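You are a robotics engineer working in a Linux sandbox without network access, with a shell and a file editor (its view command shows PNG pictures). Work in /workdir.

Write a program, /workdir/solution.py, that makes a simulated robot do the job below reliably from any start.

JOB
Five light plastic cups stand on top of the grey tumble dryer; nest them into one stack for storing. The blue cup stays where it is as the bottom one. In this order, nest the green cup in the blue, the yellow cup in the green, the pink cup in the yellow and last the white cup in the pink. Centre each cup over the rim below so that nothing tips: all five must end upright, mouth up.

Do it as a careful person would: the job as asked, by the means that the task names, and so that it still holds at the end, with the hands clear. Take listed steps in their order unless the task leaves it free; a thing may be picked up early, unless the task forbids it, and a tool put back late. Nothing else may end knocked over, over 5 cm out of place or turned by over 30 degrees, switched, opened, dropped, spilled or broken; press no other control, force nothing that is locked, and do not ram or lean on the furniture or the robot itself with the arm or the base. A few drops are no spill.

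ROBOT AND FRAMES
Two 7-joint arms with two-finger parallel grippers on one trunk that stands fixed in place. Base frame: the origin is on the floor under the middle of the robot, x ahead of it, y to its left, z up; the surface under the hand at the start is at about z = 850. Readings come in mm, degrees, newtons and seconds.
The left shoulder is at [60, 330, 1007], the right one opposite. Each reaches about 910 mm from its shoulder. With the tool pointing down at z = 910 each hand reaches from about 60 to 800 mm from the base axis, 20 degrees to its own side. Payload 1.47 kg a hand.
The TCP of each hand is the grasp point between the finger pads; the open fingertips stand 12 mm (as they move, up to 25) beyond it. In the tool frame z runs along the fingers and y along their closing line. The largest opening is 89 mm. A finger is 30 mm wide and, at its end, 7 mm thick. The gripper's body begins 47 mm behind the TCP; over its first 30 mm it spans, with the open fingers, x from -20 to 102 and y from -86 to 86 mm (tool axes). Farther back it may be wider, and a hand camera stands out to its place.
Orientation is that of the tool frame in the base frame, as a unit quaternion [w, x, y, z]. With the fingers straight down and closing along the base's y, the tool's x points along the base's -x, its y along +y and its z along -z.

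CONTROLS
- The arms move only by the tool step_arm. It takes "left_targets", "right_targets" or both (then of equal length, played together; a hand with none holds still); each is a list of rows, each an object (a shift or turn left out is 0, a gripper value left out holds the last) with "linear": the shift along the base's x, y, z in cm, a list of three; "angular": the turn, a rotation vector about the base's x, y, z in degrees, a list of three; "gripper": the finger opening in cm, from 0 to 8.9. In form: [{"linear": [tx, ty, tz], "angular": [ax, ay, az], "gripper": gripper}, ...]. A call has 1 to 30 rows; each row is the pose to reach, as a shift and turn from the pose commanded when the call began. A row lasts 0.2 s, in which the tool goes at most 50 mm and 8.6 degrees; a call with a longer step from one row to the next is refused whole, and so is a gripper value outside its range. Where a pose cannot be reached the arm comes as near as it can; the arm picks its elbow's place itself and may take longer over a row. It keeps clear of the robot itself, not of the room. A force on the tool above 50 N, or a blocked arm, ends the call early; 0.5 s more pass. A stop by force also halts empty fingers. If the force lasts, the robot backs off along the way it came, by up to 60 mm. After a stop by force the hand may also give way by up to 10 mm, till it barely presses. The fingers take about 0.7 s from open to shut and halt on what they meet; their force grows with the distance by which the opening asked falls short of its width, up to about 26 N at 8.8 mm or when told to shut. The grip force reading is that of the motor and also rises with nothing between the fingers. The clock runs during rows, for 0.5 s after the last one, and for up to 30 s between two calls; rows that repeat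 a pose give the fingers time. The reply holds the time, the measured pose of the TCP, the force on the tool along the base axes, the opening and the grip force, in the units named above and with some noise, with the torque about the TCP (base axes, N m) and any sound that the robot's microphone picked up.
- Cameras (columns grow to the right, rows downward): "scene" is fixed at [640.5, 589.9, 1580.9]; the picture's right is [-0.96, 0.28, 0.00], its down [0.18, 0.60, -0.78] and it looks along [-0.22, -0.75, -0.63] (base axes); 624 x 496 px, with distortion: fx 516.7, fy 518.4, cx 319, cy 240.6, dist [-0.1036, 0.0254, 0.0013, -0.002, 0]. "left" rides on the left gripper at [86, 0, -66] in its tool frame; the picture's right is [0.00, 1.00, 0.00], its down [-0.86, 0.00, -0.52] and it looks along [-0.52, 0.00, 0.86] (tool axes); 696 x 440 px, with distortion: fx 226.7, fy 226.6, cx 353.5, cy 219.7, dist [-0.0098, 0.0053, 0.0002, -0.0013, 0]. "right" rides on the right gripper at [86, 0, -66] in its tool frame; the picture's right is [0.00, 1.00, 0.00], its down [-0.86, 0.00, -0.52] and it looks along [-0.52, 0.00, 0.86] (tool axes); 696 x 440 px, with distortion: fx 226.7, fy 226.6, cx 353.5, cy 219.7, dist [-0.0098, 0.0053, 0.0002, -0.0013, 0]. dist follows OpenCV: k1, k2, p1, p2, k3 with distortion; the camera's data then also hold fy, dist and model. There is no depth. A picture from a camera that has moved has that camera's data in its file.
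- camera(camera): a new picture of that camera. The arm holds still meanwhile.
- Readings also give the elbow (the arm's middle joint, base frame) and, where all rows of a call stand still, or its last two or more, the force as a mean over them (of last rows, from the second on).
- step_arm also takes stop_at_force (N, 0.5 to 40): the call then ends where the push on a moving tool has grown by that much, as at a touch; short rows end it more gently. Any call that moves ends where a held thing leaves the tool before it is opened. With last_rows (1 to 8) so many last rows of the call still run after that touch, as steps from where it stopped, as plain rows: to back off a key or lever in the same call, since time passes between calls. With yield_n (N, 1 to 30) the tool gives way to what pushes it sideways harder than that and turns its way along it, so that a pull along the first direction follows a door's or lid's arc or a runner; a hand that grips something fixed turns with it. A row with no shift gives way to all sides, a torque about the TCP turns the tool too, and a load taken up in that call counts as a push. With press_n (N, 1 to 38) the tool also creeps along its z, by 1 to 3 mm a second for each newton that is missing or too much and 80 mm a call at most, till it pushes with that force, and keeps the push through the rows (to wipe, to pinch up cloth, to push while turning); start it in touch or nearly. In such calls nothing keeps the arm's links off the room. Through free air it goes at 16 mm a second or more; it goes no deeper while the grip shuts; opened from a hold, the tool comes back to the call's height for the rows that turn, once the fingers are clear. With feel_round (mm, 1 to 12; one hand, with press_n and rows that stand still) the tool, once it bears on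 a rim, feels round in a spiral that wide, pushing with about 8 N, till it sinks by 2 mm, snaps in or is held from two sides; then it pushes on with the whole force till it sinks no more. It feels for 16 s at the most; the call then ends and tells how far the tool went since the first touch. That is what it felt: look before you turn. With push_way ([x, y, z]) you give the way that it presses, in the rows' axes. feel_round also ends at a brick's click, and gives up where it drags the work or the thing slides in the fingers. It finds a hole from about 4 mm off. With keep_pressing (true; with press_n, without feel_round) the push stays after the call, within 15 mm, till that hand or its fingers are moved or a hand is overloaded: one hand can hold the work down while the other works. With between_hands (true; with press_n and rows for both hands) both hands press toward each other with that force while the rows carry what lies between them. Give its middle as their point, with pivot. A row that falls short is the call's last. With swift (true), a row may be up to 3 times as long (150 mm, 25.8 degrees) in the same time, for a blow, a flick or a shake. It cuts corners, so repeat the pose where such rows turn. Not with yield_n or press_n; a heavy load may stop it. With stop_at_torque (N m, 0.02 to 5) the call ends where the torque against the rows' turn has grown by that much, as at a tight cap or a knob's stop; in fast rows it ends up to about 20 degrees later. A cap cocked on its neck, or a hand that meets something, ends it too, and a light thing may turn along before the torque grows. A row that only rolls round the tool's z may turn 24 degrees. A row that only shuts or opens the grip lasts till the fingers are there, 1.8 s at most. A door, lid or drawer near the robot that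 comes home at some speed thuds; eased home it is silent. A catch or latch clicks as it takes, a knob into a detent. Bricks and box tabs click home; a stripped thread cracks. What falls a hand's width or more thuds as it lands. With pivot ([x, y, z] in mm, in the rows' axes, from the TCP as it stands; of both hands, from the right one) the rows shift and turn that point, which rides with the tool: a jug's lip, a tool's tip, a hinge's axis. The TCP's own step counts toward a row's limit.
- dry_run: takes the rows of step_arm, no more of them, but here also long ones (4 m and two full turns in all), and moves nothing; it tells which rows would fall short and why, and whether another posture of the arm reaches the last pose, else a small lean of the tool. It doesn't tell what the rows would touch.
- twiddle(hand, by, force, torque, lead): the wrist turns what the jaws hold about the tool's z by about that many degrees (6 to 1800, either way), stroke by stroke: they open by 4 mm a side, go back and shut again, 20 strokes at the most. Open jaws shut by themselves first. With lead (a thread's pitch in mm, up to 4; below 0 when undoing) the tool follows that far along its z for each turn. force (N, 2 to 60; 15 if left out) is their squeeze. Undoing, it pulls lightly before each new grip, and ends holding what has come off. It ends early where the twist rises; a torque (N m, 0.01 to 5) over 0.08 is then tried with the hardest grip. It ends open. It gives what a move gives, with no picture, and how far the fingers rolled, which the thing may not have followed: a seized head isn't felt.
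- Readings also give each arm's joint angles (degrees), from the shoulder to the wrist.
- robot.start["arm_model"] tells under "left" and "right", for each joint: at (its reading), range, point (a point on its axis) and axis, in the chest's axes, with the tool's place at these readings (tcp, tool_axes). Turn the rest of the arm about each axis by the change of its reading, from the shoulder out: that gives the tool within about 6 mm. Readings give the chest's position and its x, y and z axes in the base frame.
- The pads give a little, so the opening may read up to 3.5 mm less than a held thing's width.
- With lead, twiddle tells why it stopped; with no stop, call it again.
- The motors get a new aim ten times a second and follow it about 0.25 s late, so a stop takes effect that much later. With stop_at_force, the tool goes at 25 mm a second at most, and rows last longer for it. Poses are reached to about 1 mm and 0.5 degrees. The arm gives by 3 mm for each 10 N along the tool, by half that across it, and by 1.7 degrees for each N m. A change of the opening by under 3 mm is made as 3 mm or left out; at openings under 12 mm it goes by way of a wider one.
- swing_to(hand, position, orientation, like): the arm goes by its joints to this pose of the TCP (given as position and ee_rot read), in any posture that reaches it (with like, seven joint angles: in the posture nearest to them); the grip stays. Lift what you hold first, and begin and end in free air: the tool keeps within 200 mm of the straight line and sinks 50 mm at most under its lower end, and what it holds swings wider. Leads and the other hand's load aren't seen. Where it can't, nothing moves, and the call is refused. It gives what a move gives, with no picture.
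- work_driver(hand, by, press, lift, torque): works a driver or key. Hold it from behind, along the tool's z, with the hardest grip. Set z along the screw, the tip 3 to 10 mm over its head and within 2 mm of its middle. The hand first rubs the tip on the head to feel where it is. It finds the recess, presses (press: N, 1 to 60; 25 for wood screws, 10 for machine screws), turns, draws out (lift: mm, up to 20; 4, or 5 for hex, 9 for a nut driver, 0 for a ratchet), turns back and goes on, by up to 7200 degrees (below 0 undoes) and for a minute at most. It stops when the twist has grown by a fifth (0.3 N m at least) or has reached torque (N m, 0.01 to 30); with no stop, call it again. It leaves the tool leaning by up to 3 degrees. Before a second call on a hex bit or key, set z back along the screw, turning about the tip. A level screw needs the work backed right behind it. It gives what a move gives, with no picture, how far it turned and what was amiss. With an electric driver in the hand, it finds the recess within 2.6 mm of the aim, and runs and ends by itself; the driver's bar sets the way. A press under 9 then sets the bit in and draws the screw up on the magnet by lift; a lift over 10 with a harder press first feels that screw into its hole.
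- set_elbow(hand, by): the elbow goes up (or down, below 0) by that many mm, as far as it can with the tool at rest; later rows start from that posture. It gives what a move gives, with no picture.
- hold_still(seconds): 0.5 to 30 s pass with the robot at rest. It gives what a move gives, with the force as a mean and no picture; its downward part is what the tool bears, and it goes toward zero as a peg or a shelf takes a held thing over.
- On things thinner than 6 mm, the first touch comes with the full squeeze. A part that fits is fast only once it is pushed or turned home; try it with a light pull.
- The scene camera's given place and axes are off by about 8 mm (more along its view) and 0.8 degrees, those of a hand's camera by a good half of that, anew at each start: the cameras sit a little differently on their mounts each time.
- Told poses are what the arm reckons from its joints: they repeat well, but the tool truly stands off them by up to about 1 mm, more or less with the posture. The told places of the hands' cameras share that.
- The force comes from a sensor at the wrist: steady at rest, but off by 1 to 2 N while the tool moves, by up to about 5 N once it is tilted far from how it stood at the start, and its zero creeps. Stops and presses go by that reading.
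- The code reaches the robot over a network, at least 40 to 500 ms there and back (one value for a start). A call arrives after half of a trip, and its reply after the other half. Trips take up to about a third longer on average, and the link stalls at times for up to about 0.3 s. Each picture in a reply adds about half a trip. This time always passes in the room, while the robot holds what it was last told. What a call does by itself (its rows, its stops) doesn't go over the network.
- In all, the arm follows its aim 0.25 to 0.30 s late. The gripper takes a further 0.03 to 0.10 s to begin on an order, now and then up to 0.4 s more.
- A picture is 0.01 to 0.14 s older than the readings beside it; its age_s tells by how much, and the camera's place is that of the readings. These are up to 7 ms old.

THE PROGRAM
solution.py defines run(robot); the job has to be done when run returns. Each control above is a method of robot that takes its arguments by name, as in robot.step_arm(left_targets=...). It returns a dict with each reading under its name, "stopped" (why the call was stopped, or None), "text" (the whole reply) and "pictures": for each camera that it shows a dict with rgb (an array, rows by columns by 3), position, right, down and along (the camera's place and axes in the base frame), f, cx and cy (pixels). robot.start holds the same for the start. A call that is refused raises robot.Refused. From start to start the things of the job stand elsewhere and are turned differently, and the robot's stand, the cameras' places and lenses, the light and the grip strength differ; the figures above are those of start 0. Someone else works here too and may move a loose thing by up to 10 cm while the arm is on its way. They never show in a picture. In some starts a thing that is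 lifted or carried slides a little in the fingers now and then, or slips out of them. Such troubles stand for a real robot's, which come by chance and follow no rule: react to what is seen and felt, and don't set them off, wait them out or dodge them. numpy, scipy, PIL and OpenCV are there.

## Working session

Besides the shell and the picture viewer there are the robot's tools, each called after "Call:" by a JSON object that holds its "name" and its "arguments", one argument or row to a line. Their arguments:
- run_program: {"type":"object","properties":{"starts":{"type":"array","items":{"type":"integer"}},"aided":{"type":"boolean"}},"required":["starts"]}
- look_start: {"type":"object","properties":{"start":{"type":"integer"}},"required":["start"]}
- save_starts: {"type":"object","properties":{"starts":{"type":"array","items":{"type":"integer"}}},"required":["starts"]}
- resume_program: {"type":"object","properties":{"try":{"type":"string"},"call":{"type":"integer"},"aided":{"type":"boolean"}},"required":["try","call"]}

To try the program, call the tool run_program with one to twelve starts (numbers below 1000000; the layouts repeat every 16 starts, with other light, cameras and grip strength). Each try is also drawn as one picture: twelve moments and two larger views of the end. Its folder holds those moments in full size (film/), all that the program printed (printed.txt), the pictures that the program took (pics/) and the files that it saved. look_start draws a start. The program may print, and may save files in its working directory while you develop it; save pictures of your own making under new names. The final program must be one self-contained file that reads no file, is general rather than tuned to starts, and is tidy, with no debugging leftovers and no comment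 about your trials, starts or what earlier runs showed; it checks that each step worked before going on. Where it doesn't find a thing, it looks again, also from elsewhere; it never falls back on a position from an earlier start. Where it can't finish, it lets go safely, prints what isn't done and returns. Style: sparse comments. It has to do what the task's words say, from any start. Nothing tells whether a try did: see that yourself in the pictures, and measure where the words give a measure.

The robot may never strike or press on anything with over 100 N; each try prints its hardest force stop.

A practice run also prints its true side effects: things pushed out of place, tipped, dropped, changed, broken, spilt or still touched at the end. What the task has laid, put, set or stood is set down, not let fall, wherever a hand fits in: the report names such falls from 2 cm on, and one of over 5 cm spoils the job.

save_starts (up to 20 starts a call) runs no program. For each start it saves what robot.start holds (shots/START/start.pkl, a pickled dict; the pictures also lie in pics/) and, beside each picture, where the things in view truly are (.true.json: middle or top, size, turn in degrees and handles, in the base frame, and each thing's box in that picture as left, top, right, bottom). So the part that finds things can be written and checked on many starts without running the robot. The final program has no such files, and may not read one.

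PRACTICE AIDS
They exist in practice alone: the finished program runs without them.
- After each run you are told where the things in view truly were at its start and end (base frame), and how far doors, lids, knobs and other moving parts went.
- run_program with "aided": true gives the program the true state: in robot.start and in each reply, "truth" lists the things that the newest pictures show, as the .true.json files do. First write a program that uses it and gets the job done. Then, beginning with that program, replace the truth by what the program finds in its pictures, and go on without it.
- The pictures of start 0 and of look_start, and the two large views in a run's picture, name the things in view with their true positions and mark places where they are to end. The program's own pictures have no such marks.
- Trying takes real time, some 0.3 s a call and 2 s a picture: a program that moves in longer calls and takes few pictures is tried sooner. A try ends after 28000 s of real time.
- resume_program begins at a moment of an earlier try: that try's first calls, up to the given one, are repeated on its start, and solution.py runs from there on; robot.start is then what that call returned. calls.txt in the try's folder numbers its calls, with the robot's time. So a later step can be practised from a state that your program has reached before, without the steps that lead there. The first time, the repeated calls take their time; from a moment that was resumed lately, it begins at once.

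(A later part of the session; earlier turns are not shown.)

View /workdir/runs/018_start3/film.png

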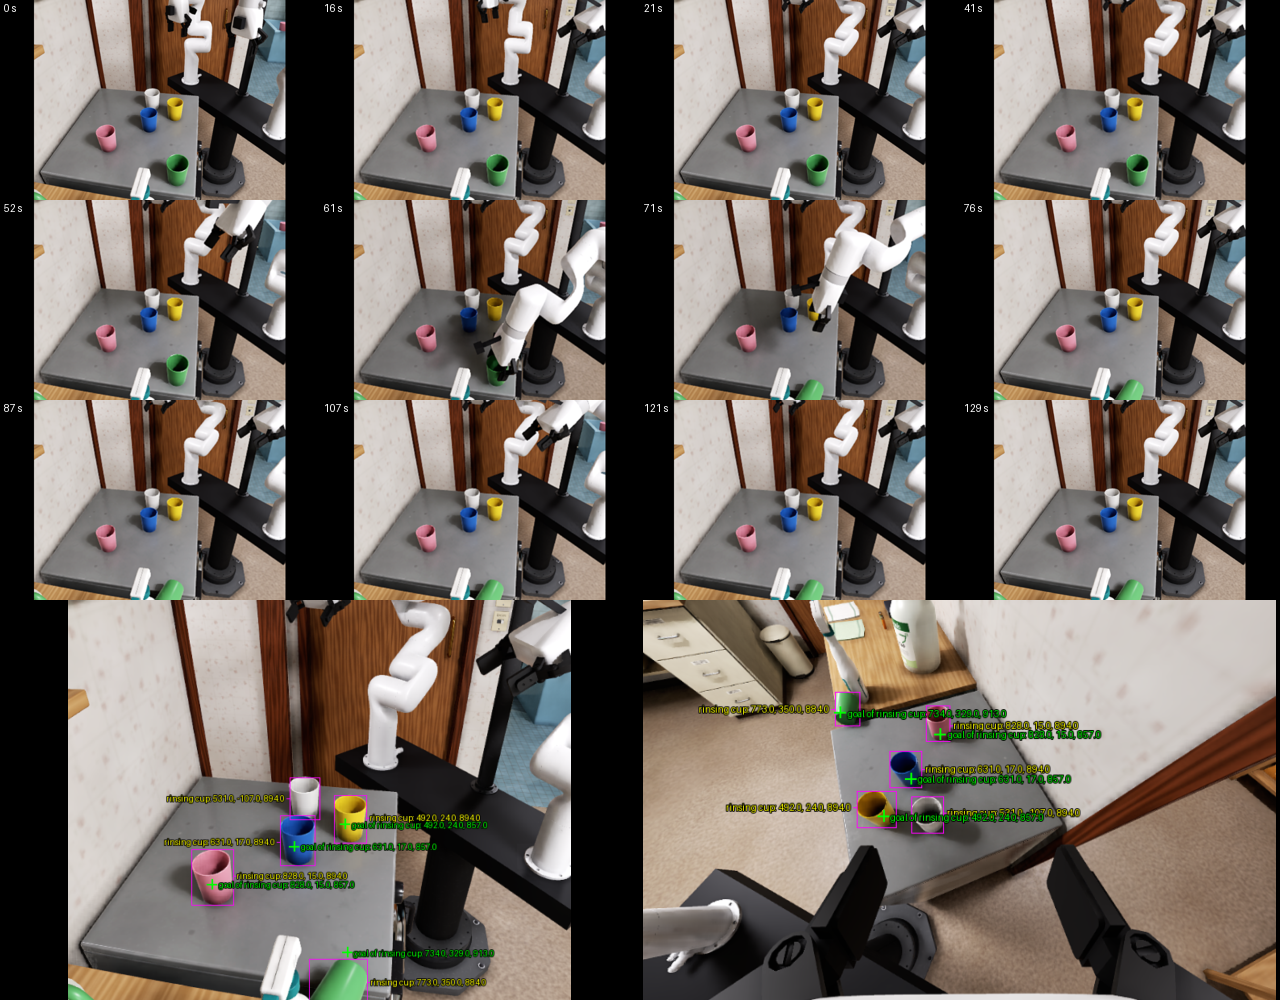

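```bash
cd /workdir && wc -l dev/p1.py dev/p2.py dev/p3.py && cat dev/build.sh && cat dev/p3.py
```

```text
  473 dev/p1.py
  210 dev/p2.py
  598 dev/p3.py
 1281 total
#!/bin/bash
cd /workdir
if [ "$1" = final ]; then
  cat dev/p1.py dev/p2.py dev/p3.py | grep -v -E '^\s*(log|report)\(|# dbg$' > solution.py
else
  cat dev/p1.py dev/p2.py dev/p3.py dev/dbg.py > solution.py
fi
python3 -m py_compile solution.py && rm -rf __pycache__ && wc -l solution.py


# ---------------------------------------------------------------- moving

PARK = np.array([400.0, 270.0, 1290.0, -25.0, 58.0, 0.0])
HANDY = np.array([480.0, 0.0, TOP_Z])  # both hands reach this place with ease
WIDE_OPEN, SQUEEZE = 89.0, 3.5
LYING = 90 - np.degrees(TAPER)


class Setback(Exception):
    """A step did not work."""


class Failure(Exception):
    """The job cannot be finished."""


class Hand:
    """One hand: its commanded pose, its readings and the cup that it holds."""

    def __init__(self, robot, name):
        self.robot, self.name, self.cup, self.opening = robot, name, None, WIDE_OPEN
        self.arm = Arm(robot.start["arm_model"][name], robot.start)
        self.read(robot.start)
        azimuth = self.arm.outward * np.degrees(self.q[6]) + bearing(self.position - self.arm.shoulder)
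        self.pose = pose_of(self.position, self.axes, azimuth)
        self.parked = False

    def read(self, reply):
        self.position = np.array(reply[self.name + "_position"], float)
        self.axes = Rotation.from_quat(np.roll(reply[self.name + "_ee_rot"], -1)).as_matrix()
        self.q = np.radians(reply[self.name + "_joint angles"])
        self.width = reply[self.name + "_grip_width"]
        self.balls = self.arm.balls(self.arm.frames(self.q[None]))[0]
        if self.cup:
            self.cup.foot, self.cup.axis = self.position + self.axes @ self.cup_foot, self.axes @ self.cup_axis

    def hold(self, cup):
        self.cup, cup.state = cup, "held"
        self.cup_foot, self.cup_axis = (cup.foot - self.position) @ self.axes, cup.axis @ self.axes

    def follow(self, reply, pose):
        self.read(reply)
        measured = pose_of(self.position, self.axes, pose[3])
        self.pose = measured if reply["stopped"] or steps_between(pose, measured, 3, 1.5) > 1 else pose.copy()
        log("resync", measured - pose) if np.any(self.pose != pose) else None
        self.parked = False
        return reply["stopped"]

    def play(self, poses, opening=None, **options):
        turns = np.degrees(turn_between(tool_axes(self.pose), tool_axes(poses)))
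        rows = [{"linear": ((pose - self.pose)[:3] / 10).tolist(), "angular": angular.tolist()}
                for pose, angular in zip(poses, turns)]
        if opening is not None:
            rows = [dict(row, gripper=opening / 10) for row in rows]
        return self.follow(self.robot.step_arm(**{self.name + "_targets": rows}, **options), poses[-1])

    def move(self, *goals):
        for goal in goals:
            for _ in range(5):
                steps = steps_between(self.pose, goal, 20 if self.cup else 28, 5)
                if steps < 0.005:
                    break
                share = np.linspace(0, 1, int(min(steps, 27)) + 4)[1:, None]
                stopped = self.play(self.pose + share ** 2 * (3 - 2 * share) * min(1, 27 / steps) * (goal - self.pose))
                if stopped:
                    raise Setback(f"the {self.name} hand was stopped: {stopped}")
            else:
                raise Setback(f"the {self.name} hand fell short of its goal")

    def feel(self, goal, force, pitch):
        """Creeps to the goal. Returns why it was stopped, if it was."""
        count = min(30, 1 + int(steps_between(self.pose, goal, pitch, 1)))
        return self.play(np.linspace(self.pose, goal, count + 1)[1:], stop_at_force=force)

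    def grip(self, opening):
        self.opening = opening
        self.play(np.tile(self.pose, (4, 1)), opening)

    def swivel(self, amount):
        hops = int(np.ceil(abs(amount) / 0.25))
        for _ in range(hops):
            like = np.degrees(self.arm.swivel(self.q[None], np.array([amount / hops]))[0])
            orientation = np.roll(Rotation.from_matrix(tool_axes(self.pose)).as_quat(), 1)
            reply = self.robot.swing_to(hand=self.name, position=self.pose[:3].tolist(),
                                        orientation=orientation.tolist(), like=like.tolist())
            log("swing", np.array(reply[self.name + "_joint angles"]) - like, reply[self.name + "_position"] - self.pose[:3])
            if self.follow(reply, self.pose):
                raise Setback(f"the {self.name} elbow was stopped: {reply['stopped']}")

    @property
    def gripping(self):
        return self.opening + 0.8 < self.width < 2 * RIM_RADIUS + 5

    def bringing(self, target, lean=0.0):
        return carrying(self.cup_foot, self.cup_axis, self.pose[3], target, lean)


def grasping(cup, angles, height, shallow):
    """The poses with these angles that put the pads on the cup, as near that height as the palm allows."""
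    pose = np.concatenate([np.zeros_like(angles), angles], -1)
    fingers = tool_axes(pose)[..., 2]
    slope = fingers @ cup.axis
    depth = (42 - RIM_RADIUS * np.sqrt(1 - np.minimum(slope ** 2, 1))) / np.maximum(np.abs(slope), 0.01)
    height = np.where(slope > 0, np.minimum(height, depth), np.maximum(height, CUP_HEIGHT - depth))
    pose[..., :3] = cup.at(np.clip(height, 10, CUP_HEIGHT - 6)[..., None]) - 6 * shallow * fingers
    return pose


def carrying(cup_foot, cup_axis, azimuth, target, lean=0.0):
    """The poses at these azimuths that bring a held cup's foot to the target, its mouth leaning forward so far."""
    pose = np.zeros(np.shape(azimuth) + (6,))
    pose[..., 3] = azimuth
    pose[..., 4] = np.degrees(np.arctan2(cup_axis[..., 0], -cup_axis[..., 2])) - lean
    pose[..., 5] = -np.degrees(np.arcsin(cup_axis[..., 1]))
    pose[..., :3] = target - (tool_axes(pose) @ cup_foot[..., None])[..., 0]
    return pose


def withdrawal(pose):
    return shifted(pose, LIFT), shifted(pose, LIFT + 20, 0.5 * pose[..., 4])


def worthwhile(swivel):
    return np.where(np.abs(swivel) < 0.15, 0.0, swivel)


# ---------------------------------------------------------------- the job

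class Job:
    def __init__(self, robot):
        self.robot = robot
        self.hands = [Hand(robot, name) for name in HANDS]
        self.mounts = {name: np.zeros(6) for name in HANDS + ("scene",)}
        self.cups = {}
        self.height, self.attempts, self.trim = 1, 0, np.zeros(3)
        self.room, self.home, self.surveyed = None, HANDY, False

    @property
    def stack(self):
        return [self.cups[colour] for colour in ORDER[:self.height] if colour in self.cups]

    def all_but(self, *colours):
        return [cup for cup in self.cups.values() if cup.colour not in colours]

    # ---- looking

    def view(self, name, picture):
        balls, radii = np.vstack([hand.balls for hand in self.hands]), np.tile(RADII, 2)
        apart = np.linalg.norm(balls - picture["position"], axis=1) > radii + 8
        return View(name, picture, self.mounts[name], balls[apart], radii[apart])

    def look(self, *names):
        return [self.view(name, self.robot.camera(camera=name)["pictures"][name]) for name in names or self.mounts]

    def find(self, views, colour):
        """Searches the whole top for a cup, at the stack's height if it is the stack's uppermost."""
        places = self.room.places(5)
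        if self.height > 1 and colour == ORDER[self.height - 1]:
            others = self.all_but(*ORDER[:self.height])
            found = guesses(views, colour, places + (self.cups[colour].foot[2] - TOP_Z) * UP, others)
            cup, share = best_of(views, [Cup(colour, guess.foot, UP, "nested") for guess in found], others)
        else:
            others = self.all_but(colour)
            found = guesses(views, colour, places, others)
            found += [Cup(colour, other.at(NEST_STEP), UP, "unsure") for other in others
                      if self.surveyed and other.lean < 8 and other not in self.stack[:-1] and other.state != "held"]
            cup, share = best_of(views, found, others)
            if share < 0.8 and self.surveyed:
                found += guesses(views, colour, self.room.places(8), others, fallen=True, margin=5, count=6)
                cup, share = best_of(views, found, others)
        log("find", colour, round(share, 2), cup and (cup.foot, cup.state, cup.axis))
        if share > 0.55:
            self.cups[colour] = cup
        return share > 0.55

    def follow_slip(self, views, cup):
        others, trial = self.all_but(cup.colour), Cup(cup.colour, cup.foot, cup.axis, "unsure")
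        fit(views, [trial], others, (24, 14, 8, 4, 2))
        tipped = len(views) > 1 and np.degrees(np.linalg.norm(trial.axis - cup.axis)) > 2
        if tipped or np.linalg.norm(trial.rim - cup.rim) > 3:
            best, _ = best_of(views, [cup.copy(), trial], others)
            log("slip?", trial.rim - cup.rim, np.degrees(trial.axis - cup.axis), best is trial)
            if best is trial:
                cup.foot, cup.axis = trial.foot, trial.axis

    def observe(self, views):
        """Brings all cups up to date. Returns the colours that these pictures do not bear out."""
        held = [hand for hand in self.hands if hand.cup]
        for hand in held:
            self.follow_slip(views, hand.cup)
        colours, cups = ORDER[self.height - 1:], self.all_but()
        before = {cup.colour: cup.copy() for cup in cups
                  if cup.colour in colours and agreement(views, cup, cups) is not None}
        fit(views, [self.cups[colour] for colour in before], self.all_but(*before))
        missing = set()
        for colour in colours:
            cup = self.cups.get(colour)
            if cup and colour not in before:
                missing.add(colour)
            elif not cup or (agreement(views, cup, self.all_but()) or 0) < 0.45:
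                log("low share", colour, cup and agreement(views, cup, self.all_but()))
                if cup:
                    cup.foot, cup.axis = before[colour].foot, before[colour].axis
                if (cup and cup.state == "held") or not self.find(views, colour):
                    missing.add(colour)
        for cup in self.stack[:-1]:
            cup.foot[:2] = self.stack[-1].foot[:2]
        for hand in held:
            hand.hold(hand.cup)
        report(self, views, missing)
        return missing

    def lookout(self, hand, place):
        pose = np.r_[place[:2], TOP_Z + 190 + NEST_STEP * self.height, bearing(place - hand.arm.shoulder), 35.0, 0.0]
        return shifted(pose, back=max(130.0, np.linalg.norm(pose[:3] - hand.arm.shoulder) - 560))

    def survey(self):
        """Finds the cups and the room, and from several viewpoints how each camera really sits."""
        views = [self.view(name, picture) for name, picture in self.robot.start["pictures"].items()]
        places = grid((250, -520), (1050, 520), 8).reshape(-1, 3)
        for _ in range(3):
            cups = [cup for colour in HUE for cup in guesses(views, colour, places, margin=10, count=1)]
            fit(views, cups, windows=(14, 10, 7, 5, 3, 2), calibrate=True)
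            cups = [cup for cup in cups if (agreement(views, cup, cups) or 0) > 0.4]
            if len(cups) > 1:
                break
            for hand in self.hands:
                hand.move(shifted(hand.pose, up=40))
            views = self.look()
        else:
            raise Setback("the cups are not in sight")
        self.room, self.cups = Room(views, cups), {cup.colour: cup for cup in cups}
        for colour in ORDER:
            if colour not in self.cups:
                self.find(views, colour)
        self.park()
        views += self.look()
        middle = np.mean([cup.foot for cup in cups], axis=0)
        for hand in self.hands:
            self.travel(hand, self.lookout(hand, middle))
            views += self.look(hand.name)
            self.park()
        fit(views, self.all_but(), windows=(10, 7, 5, 3, 2, 2), calibrate=True)
        report(self, views, ())
        self.room, self.surveyed = Room(views, self.all_but()), True

    def count_stack(self):
        """Takes the next cup into the stack if it is seen to sit there, upright and well down."""
        below, cup = self.stack[-1], self.cups[ORDER[self.height]]
        off = cup.foot - below.at(NEST_STEP)
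        log("count", cup.colour, off, round(cup.lean, 1)) if np.linalg.norm(off) < 60 else None
        if np.linalg.norm(off[:2]) > 7 or abs(off[2]) > 8 or cup.lean > 6:
            return False
        self.cups[cup.colour] = Cup(cup.colour, cup.waist - GRIP_HEIGHT * UP, UP, "nested")
        self.height += 1
        return True

    def take_stock(self):
        """With the hands clear, makes sure of the stack and of the next cup, looking from elsewhere if need be."""
        self.park()
        views = parked = self.look()
        ways = self.room.ways
        places = [self.room.centre + 130 * way for way in np.vstack([np.zeros(3), ways + np.roll(ways, 1, 0)])]
        while self.height < len(ORDER):
            missing = self.observe(views) & set(ORDER[self.height - 1:self.height + 1])
            if not missing:
                if not self.count_stack():
                    return
            elif places:
                place = places.pop(0)
                hand = min(self.hands, key=lambda hand: np.linalg.norm(place - hand.arm.shoulder))
                self.travel(hand, self.lookout(hand, place))
                views = parked + self.look(hand.name)
                self.park()
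            elif self.height > 1 and ORDER[self.height - 1] in missing:
                self.height -= 1
                del self.cups[ORDER[self.height]]
            else:
                raise Failure(f"the {min(missing)} cup is not to be found")

    # ---- planning

    def rehearse(self, hand, count):
        return Rehearsal(hand, self.hands[hand is self.hands[0]], self.room, count)

    def travel(self, hand, goal):
        """Takes an empty hand to a free pose near the goal."""
        def play(numbers):
            rehearsal = self.rehearse(hand, len(numbers))
            rehearsal.swivel(worthwhile(numbers[:, 0]), self.all_but())
            rehearsal.go_round(goal + numbers[:, 1:7], 0.4, numbers[:, 7:], self.all_but())
            rehearsal.risk += np.sum((numbers[:, 1:7] / [50, 50, 50, 20, 12, 1]) ** 2, axis=1)
            return rehearsal

        spread = np.array([0.3, 25, 25, 25, 8, 5, 0, 50, 50, 40, 20, 12])
        numbers, rehearsal = search(play, np.zeros(12), spread, 60, 4)
        if rehearsal.margin[0] < 15:
            numbers, rehearsal = search(play, numbers, 1.5 * spread, 120, 6)
        log("travel", hand.name, numbers, rehearsal.risk, rehearsal.last[0].round(), rehearsal.effort)
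        if rehearsal.margin[0] < 0:
            raise Setback(f"the {hand.name} hand has no free way")
        hand.swivel(worthwhile(numbers[0]))
        hand.move(*[pose[0] for pose in rehearsal.path])
< truncated lines 319-324 >
...arm.outward, 1, hand.arm.outward, 1, 1])
                hand.parked = True

    def crowding(self, colour, places):
        """How much the room falls short that a cup needs there to be set down and taken up again."""
        gaps = [other.distance(places + 40 * UP) - 15 for other in self.all_but(colour)] + [self.room.inside(places)]
        return np.maximum(100 - np.array(gaps), 0)

    def free_place(self, colour, hand):
        if colour == ORDER[0]:
            return self.home
        places = self.room.places(15)
        reach = np.linalg.norm((places - hand.arm.shoulder)[:, :2], axis=1)
        return places[np.argmin(np.sum(self.crowding(colour, places) ** 2, axis=0) + (reach - 480) ** 2 / 9
                                + np.sum((places - HANDY) ** 2, axis=1) / 36)]

    def goal(self, aim, cup_axis, numbers):
        """Where the foot is to go, and the lean there, to nest a cup or to stand or lay it on the top."""
        if aim == "nest":
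            return self.stack[-1].at(NEST_STEP), 0.0
        place = TOP_Z * UP + numbers[..., 4:6] @ np.eye(3)[:2]
        return (place, 0.0) if aim == "stand" else (place + wall_radius(0) * UP, LYING * np.sign(cup_axis[..., 0]))

    def deliver(self, rehearsal, colour, cup_foot, cup_axis, aim, numbers):
        """Rehearses a lifted cup's way to a pose with a view of its goal, then down and away.
        The numbers are the final azimuth, the shift of the way's bend and a place on the top."""
        others = self.all_but(colour)
        target, lean = self.goal(aim, cup_axis, numbers)
        seat = carrying(cup_foot, cup_axis, numbers[:, 0], target, lean)
        near = shifted(seat, SINK + 40, 50 + 1.2 * np.abs(seat[:, 4])) if aim == "nest" else shifted(seat, LIFT + 20)
        load = cup_foot[..., None, :] + LOAD_HEIGHTS * cup_axis[..., None, :]
        rehearsal.go_round(near, 0.6, numbers[:, 1:4], others, load)
        for pose in (shifted(seat, LIFT), seat, withdrawal(seat)[1]):
            rehearsal.go(pose, others)
        if aim == "nest":
            return
        middle = target + 44 * (tool_axes(seat) @ cup_axis[..., None])[..., 0]
        crowding = self.crowding(colour, middle * [1, 1, 0] + TOP_Z * UP)
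        rehearsal.risk += np.sum((crowding / 12) ** 2, axis=0)
        rehearsal.margin = np.minimum(rehearsal.margin, 60 - crowding.max(0))
        if aim == "stand":
            home, slack = (self.home, 5) if colour == ORDER[0] else (HANDY, 120)
            rehearsal.risk += np.sum(((target - home) / slack) ** 2, axis=1)
            return
        regrasp = np.column_stack([target + (middle - target) * GRIP_HEIGHT / 44, seat[:, 3:]])
        regrasp[:, 4] = np.where(lean > 0, -26, 56)
        for pose in (shifted(regrasp, 100), regrasp, shifted(regrasp, LIFT)):
            rehearsal.go(pose, others)

    def approach(self, cup, aim, numbers):
        """Hover, poise and grasp poses. The numbers are azimuth, tilt, roll and the height on the cup."""
        grasp = grasping(cup, numbers[..., :3], numbers[..., 3], aim == "lay")
        poise = 32 + max(cup.foot[2], cup.rim[2], TOP_Z + 2 * RIM_RADIUS) - grasp[..., 2]
        return shifted(grasp, poise + 55, 0.5 * grasp[..., 4]), shifted(grasp, poise), grasp

    def plan_with(self, hand, cup, aim, azimuth):
        """Searches the elbow's swing, the bend of the way in and the grasp, then the delivery along with them."""
        others, lying, loose = self.all_but(cup.colour), cup.state == "lying", aim != "nest"
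        tilts = (-45, 80) if lying else (30, 65) if cup.lean > 90 else (0, 72)
        if lying and aim == "stand":
            tilts = (-45, -14) if heading(azimuth) @ cup.axis > 0 else (38, 65)

        def play(numbers, whole=True):
            numbers[:, 5:8] = np.clip(numbers[:, 5:8], [tilts[0], -35, 10], [tilts[1], 35, CUP_HEIGHT])
            hover, poise, grasp = self.approach(cup, aim, numbers[:, 4:8])
            rehearsal = self.rehearse(hand, len(numbers))
            rehearsal.swivel(worthwhile(numbers[:, 0]), self.all_but())
            rehearsal.go_round(hover, 0.6, numbers[:, 1:4], self.all_but())
            for pose in (poise, grasp, shifted(grasp, LIFT)):
                rehearsal.go(pose, others)
            askew = np.abs(numbers[:, 4] - azimuth) * lying
            rehearsal.risk += 0.02 * np.abs(numbers[:, 5]) + (numbers[:, 6] / 10) ** 2 + (askew / 3) ** 2
            if whole:
                axes = tool_axes(grasp)
                cup_foot = ((cup.foot - grasp[:, None, :3]) @ axes)[:, 0]
                self.deliver(rehearsal, cup.colour, cup_foot, cup.axis @ axes, aim, numbers[:, 8:])
            return rehearsal

        target = self.free_place(cup.colour, hand) if loose else self.stack[-1].foot
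        to_cup, to_target = cup.foot - hand.arm.shoulder, target - hand.arm.shoulder
        far = max(np.linalg.norm(to_cup[:2]), np.linalg.norm(to_target[:2]) + 25 * self.height)
        tilt = np.clip(np.clip((far - 560) / 4.5, 15, 62), *tilts)
        numbers = np.r_[0, 0, 0, 0, azimuth, tilt, 0, GRIP_HEIGHT, bearing(to_target), 0, 0, 0, target[:2]]
        picking = np.r_[0.45, 40, 40, 40, 18 * (not lying), 12 + 8 * lying, 12 * lying, 35 * (aim == "lay"), np.zeros(6)]
        delivering = np.r_[np.zeros(8), 20 + 15 * loose, 60, 60, 70, [35 * loose] * 2]
        numbers, rehearsal = search(lambda trials: play(trials, False), numbers, picking, 80, 6)
        if rehearsal.margin[0] > -10:
            numbers, rehearsal = search(play, numbers, (0.2 if loose else 0.6) * picking + delivering, 90, 6)
            if rehearsal.margin[0] < 15:
                numbers, rehearsal = search(play, numbers, 0.6 * picking + delivering, 150, 8)
        log("plan", cup.colour, hand.name, aim, numbers, rehearsal.risk, rehearsal.last[0].round(), rehearsal.effort)
        return numbers, rehearsal

    def plan(self, cup, aims):
        """The first of the aims that a hand reaches with room to spare, with the best hand and numbers for it."""
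        plans = []
        for aim in aims:
            for hand in self.hands:
                to_cup = cup.foot - hand.arm.shoulder
                turns = (bearing(cup.axis) - bearing(to_cup) + np.array([180, 0])) % 360 - 180
                for azimuth in bearing(to_cup) + (turns if cup.state == "lying" else np.zeros(1)):
                    if np.linalg.norm((cup.at(44) - hand.arm.shoulder)[:2]) < 930:
                        plans.append((aim, hand, *self.plan_with(hand, cup, aim, azimuth)))
            plans = sorted((plan for plan in plans if plan[3].margin[0] > 0), key=lambda plan: plan[3].cost[0])
            if plans and (aim == "nest" or plans[0][3].risk[0] < 12):
                break
        if not plans:
            raise Setback(f"neither hand has a free way with the {cup.colour} cup")
        return plans[0]

    # ---- handling

    def pick(self, colour, aims):
        planned = self.cups[colour].copy()
        aim, hand, numbers, rehearsal = self.plan(planned, aims)
        hand.swivel(worthwhile(numbers[0]))
        hand.move(*[pose[0] for pose in rehearsal.path[:2]])
        for cameras in ((hand.name, "scene"), (hand.name,)):
            missing, cup = self.observe(self.look(*cameras)), self.cups[colour]
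            if colour in missing or np.linalg.norm([cup.foot - planned.foot, cup.rim - planned.rim], axis=1).max() > 15:
                raise Setback(f"the {colour} cup has moved")
            veer = np.degrees(np.cross(planned.axis, cup.axis)[2])
            _, poise, grasp = self.approach(cup, aim, numbers[4:8] + [veer, 0, 0, 0])
            rehearsal = self.rehearse(hand, 1)
            for pose in (poise, grasp):
                rehearsal.go(pose, self.all_but(colour))
            if rehearsal.margin[0] < -3:
                raise Setback(f"the way to the {colour} cup is no longer free")
            hand.move(poise)
        if hand.feel(grasp, 4, 5):
            raise Setback(f"the fingers met something on the way down to the {colour} cup")
        hand.grip(2 * wall_radius(min(dot(grasp[:3] - cup.foot, cup.axis) + 17, CUP_HEIGHT)) - SQUEEZE)
        log("gripped", hand.width, round(hand.opening, 1))
        if not hand.gripping:
            raise Setback(f"the {colour} cup is not between the fingers")
        closing = hand.axes[:, 1]
        cup.foot += dot(hand.position - cup.foot, closing) * closing
        hand.hold(cup)
        hand.move(shifted(grasp, LIFT))
        self.check_hold(hand, self.look())
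        return hand, aim, numbers[8:]

    def check_hold(self, hand, views):
        missing = self.observe(views)
        if hand.cup.colour in missing or not hand.gripping:
            raise Setback(f"the {hand.cup.colour} cup is no longer seen or felt in the fingers")
        return missing

    def check_grip(self, hand):
        height = -dot(hand.cup_foot, hand.cup_axis)
        if not 58 < height < CUP_HEIGHT + 3 or np.linalg.norm(np.cross(hand.cup_foot, hand.cup_axis)) > 15:
            raise Setback(f"the {hand.cup.colour} cup has slid too far in the fingers")

    def carry(self, hand, aim, numbers):
        def play(trials):
            rehearsal = self.rehearse(hand, len(trials))
            self.deliver(rehearsal, hand.cup.colour, hand.cup_foot, hand.cup_axis, aim, trials)
            return rehearsal

        rehearsal = play(numbers[None])
        if rehearsal.margin[0] < 15 or aim != "nest":
            numbers, rehearsal = search(play, numbers, np.r_[20, 60, 60, 70, [60 * (aim != "nest")] * 2], 90, 6)
        log("carry", aim, numbers, rehearsal.risk, rehearsal.last[0].round())
        if rehearsal.margin[0] < -3:
            raise Setback(f"there is no free way with the {hand.cup.colour} cup")
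        hand.move(*[pose[0] for pose in rehearsal.path[:2]])
        return numbers

    def over_stack(self, hand, height):
        return hand.bringing(self.stack[-1].rim + self.trim + height * UP)

    def centre(self, hand):
        """Brings the held cup just over the rim below. Returns whether the pictures show it centred there."""
        hand.move(self.over_stack(hand, 25))
        for _ in range(4):
            hand.move(self.over_stack(hand, 10))
            self.check_hold(hand, self.look())
            self.check_grip(hand)
            off = np.linalg.norm((hand.cup.foot - self.stack[-1].rim - self.trim)[:2])
            log("off", hand.cup.foot - self.stack[-1].rim, round(hand.cup.lean, 1))
            if off > 15 or (off < 1.5 and hand.cup.lean < 1.5):
                break
        return off < 2.5

    def lower(self, hand):
        """Eases the held cup in. Returns False if it bears on the rim; once inside it is never drawn back."""
        hand.move(self.over_stack(hand, 10))
        for force in (3, 4, 6):
            stopped = hand.feel(self.over_stack(hand, -SINK - 3), force, 2.5)
            depth = (self.stack[-1].rim - hand.cup.foot)[2]
            log("depth", round(depth, 1), bool(stopped))
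            if not hand.gripping:
                raise Setback(f"the {hand.cup.colour} cup has left the fingers")
            if not 12 < depth < SINK - 7:
                break
            self.observe(self.look())
        return depth > 12

    def nest(self, hand, numbers):
        self.trim = np.zeros(3)
        for _ in range(5):
            self.check_grip(hand)
            planned = self.stack[-1].foot.copy()
            numbers = self.carry(hand, "nest", numbers) * [1, 0, 0, 0, 1, 1]
            if self.stack[-1].colour in self.check_hold(hand, self.look()):
                raise Setback("the stack is out of sight")
            if np.linalg.norm(self.stack[-1].foot - planned) > 15:
                continue
            centred = self.centre(hand)
            if centred and self.lower(hand):
                hand.cup.state = "unsure"
                return self.release(hand)
            hand.move(shifted(hand.pose, 35))
            if centred:
                # A touch on the rim tips the cup in the fingers toward the free side.
                self.check_hold(hand, self.look())
                self.trim = 1.5 * unit(hand.cup.axis * [1, 1, 0])
        raise Setback(f"the {hand.cup.colour} cup would not go in")

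    def set_down(self, hand, aim, numbers):
        numbers = self.carry(hand, aim, numbers)
        self.observe(self.look())
        target, lean = self.goal(aim, hand.cup_axis, numbers)
        seat = hand.bringing(target, lean)
        hand.move(shifted(seat, LIFT), shifted(seat, 20))
        hand.feel(shifted(seat, -10), 3, 2.5)
        log("set down", hand.cup.foot - target)
        axis = unit(heading(seat[3]) * np.sign(lean) + TAPER * UP)
        self.cups[hand.cup.colour] = Cup(hand.cup.colour, target, axis, "lying" if lean else "standing")
        self.release(hand)

    def release(self, hand):
        hand.cup = None
        hand.grip(WIDE_OPEN)
        hand.move(*withdrawal(hand.pose))

    def free_hands(self):
        for hand in self.hands:
            if hand.cup and hand.gripping:
                aim = "stand" if hand.cup_axis[2] < -0.1 else "lay"
                self.set_down(hand, aim, np.r_[hand.pose[3], 0, 0, 0, self.free_place(hand.cup.colour, hand)[:2]])
            elif hand.cup:
                del self.cups[hand.cup.colour]
                self.release(hand)
            elif hand.opening < WIDE_OPEN or min(cup.distance(hand.position) for cup in self.all_but()) < 20:
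                self.release(hand)

    def step(self):
        """Takes stock, then nests the next cup, or first rights it or brings it into better reach."""
        self.free_hands()
        self.take_stock()
        if self.height == len(ORDER):
            return
        cup = self.stack[0] if self.stack[0].lean > 30 else self.cups[ORDER[self.height]]
        if self.stack[0].lean < 30:
            self.home = self.stack[0].foot.copy()
        aims = ("nest", "stand") if cup.lean < 30 else ("stand", "lay") if cup.lean < 150 else ("lay",)
        hand, aim, numbers = self.pick(cup.colour, aims)
        if aim == "nest":
            self.nest(hand, numbers)
        else:
            self.set_down(hand, aim, numbers)

    def work(self):
        self.survey()
        record = self.height
        while self.height < len(ORDER):
            if self.attempts == 12:
                raise Failure("too many attempts failed")
            try:
                self.step()
            except (Setback, self.robot.Refused) as reason:
                log("SETBACK", reason)
                print(f"Trying again: {reason}.")
            self.attempts = 0 if self.height > record else self.attempts + 1
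            record = max(record, self.height)


def run(robot):
    job = Job(robot)
    try:
        job.work()
        print("The five cups are nested.")
    except (Failure, Setback, robot.Refused) as reason:
        print(f"Not done, {reason}. Not nested: {', '.join(ORDER[job.height:])}.")
        with suppress(Setback, robot.Refused):
            job.free_hands()
            job.park()
```

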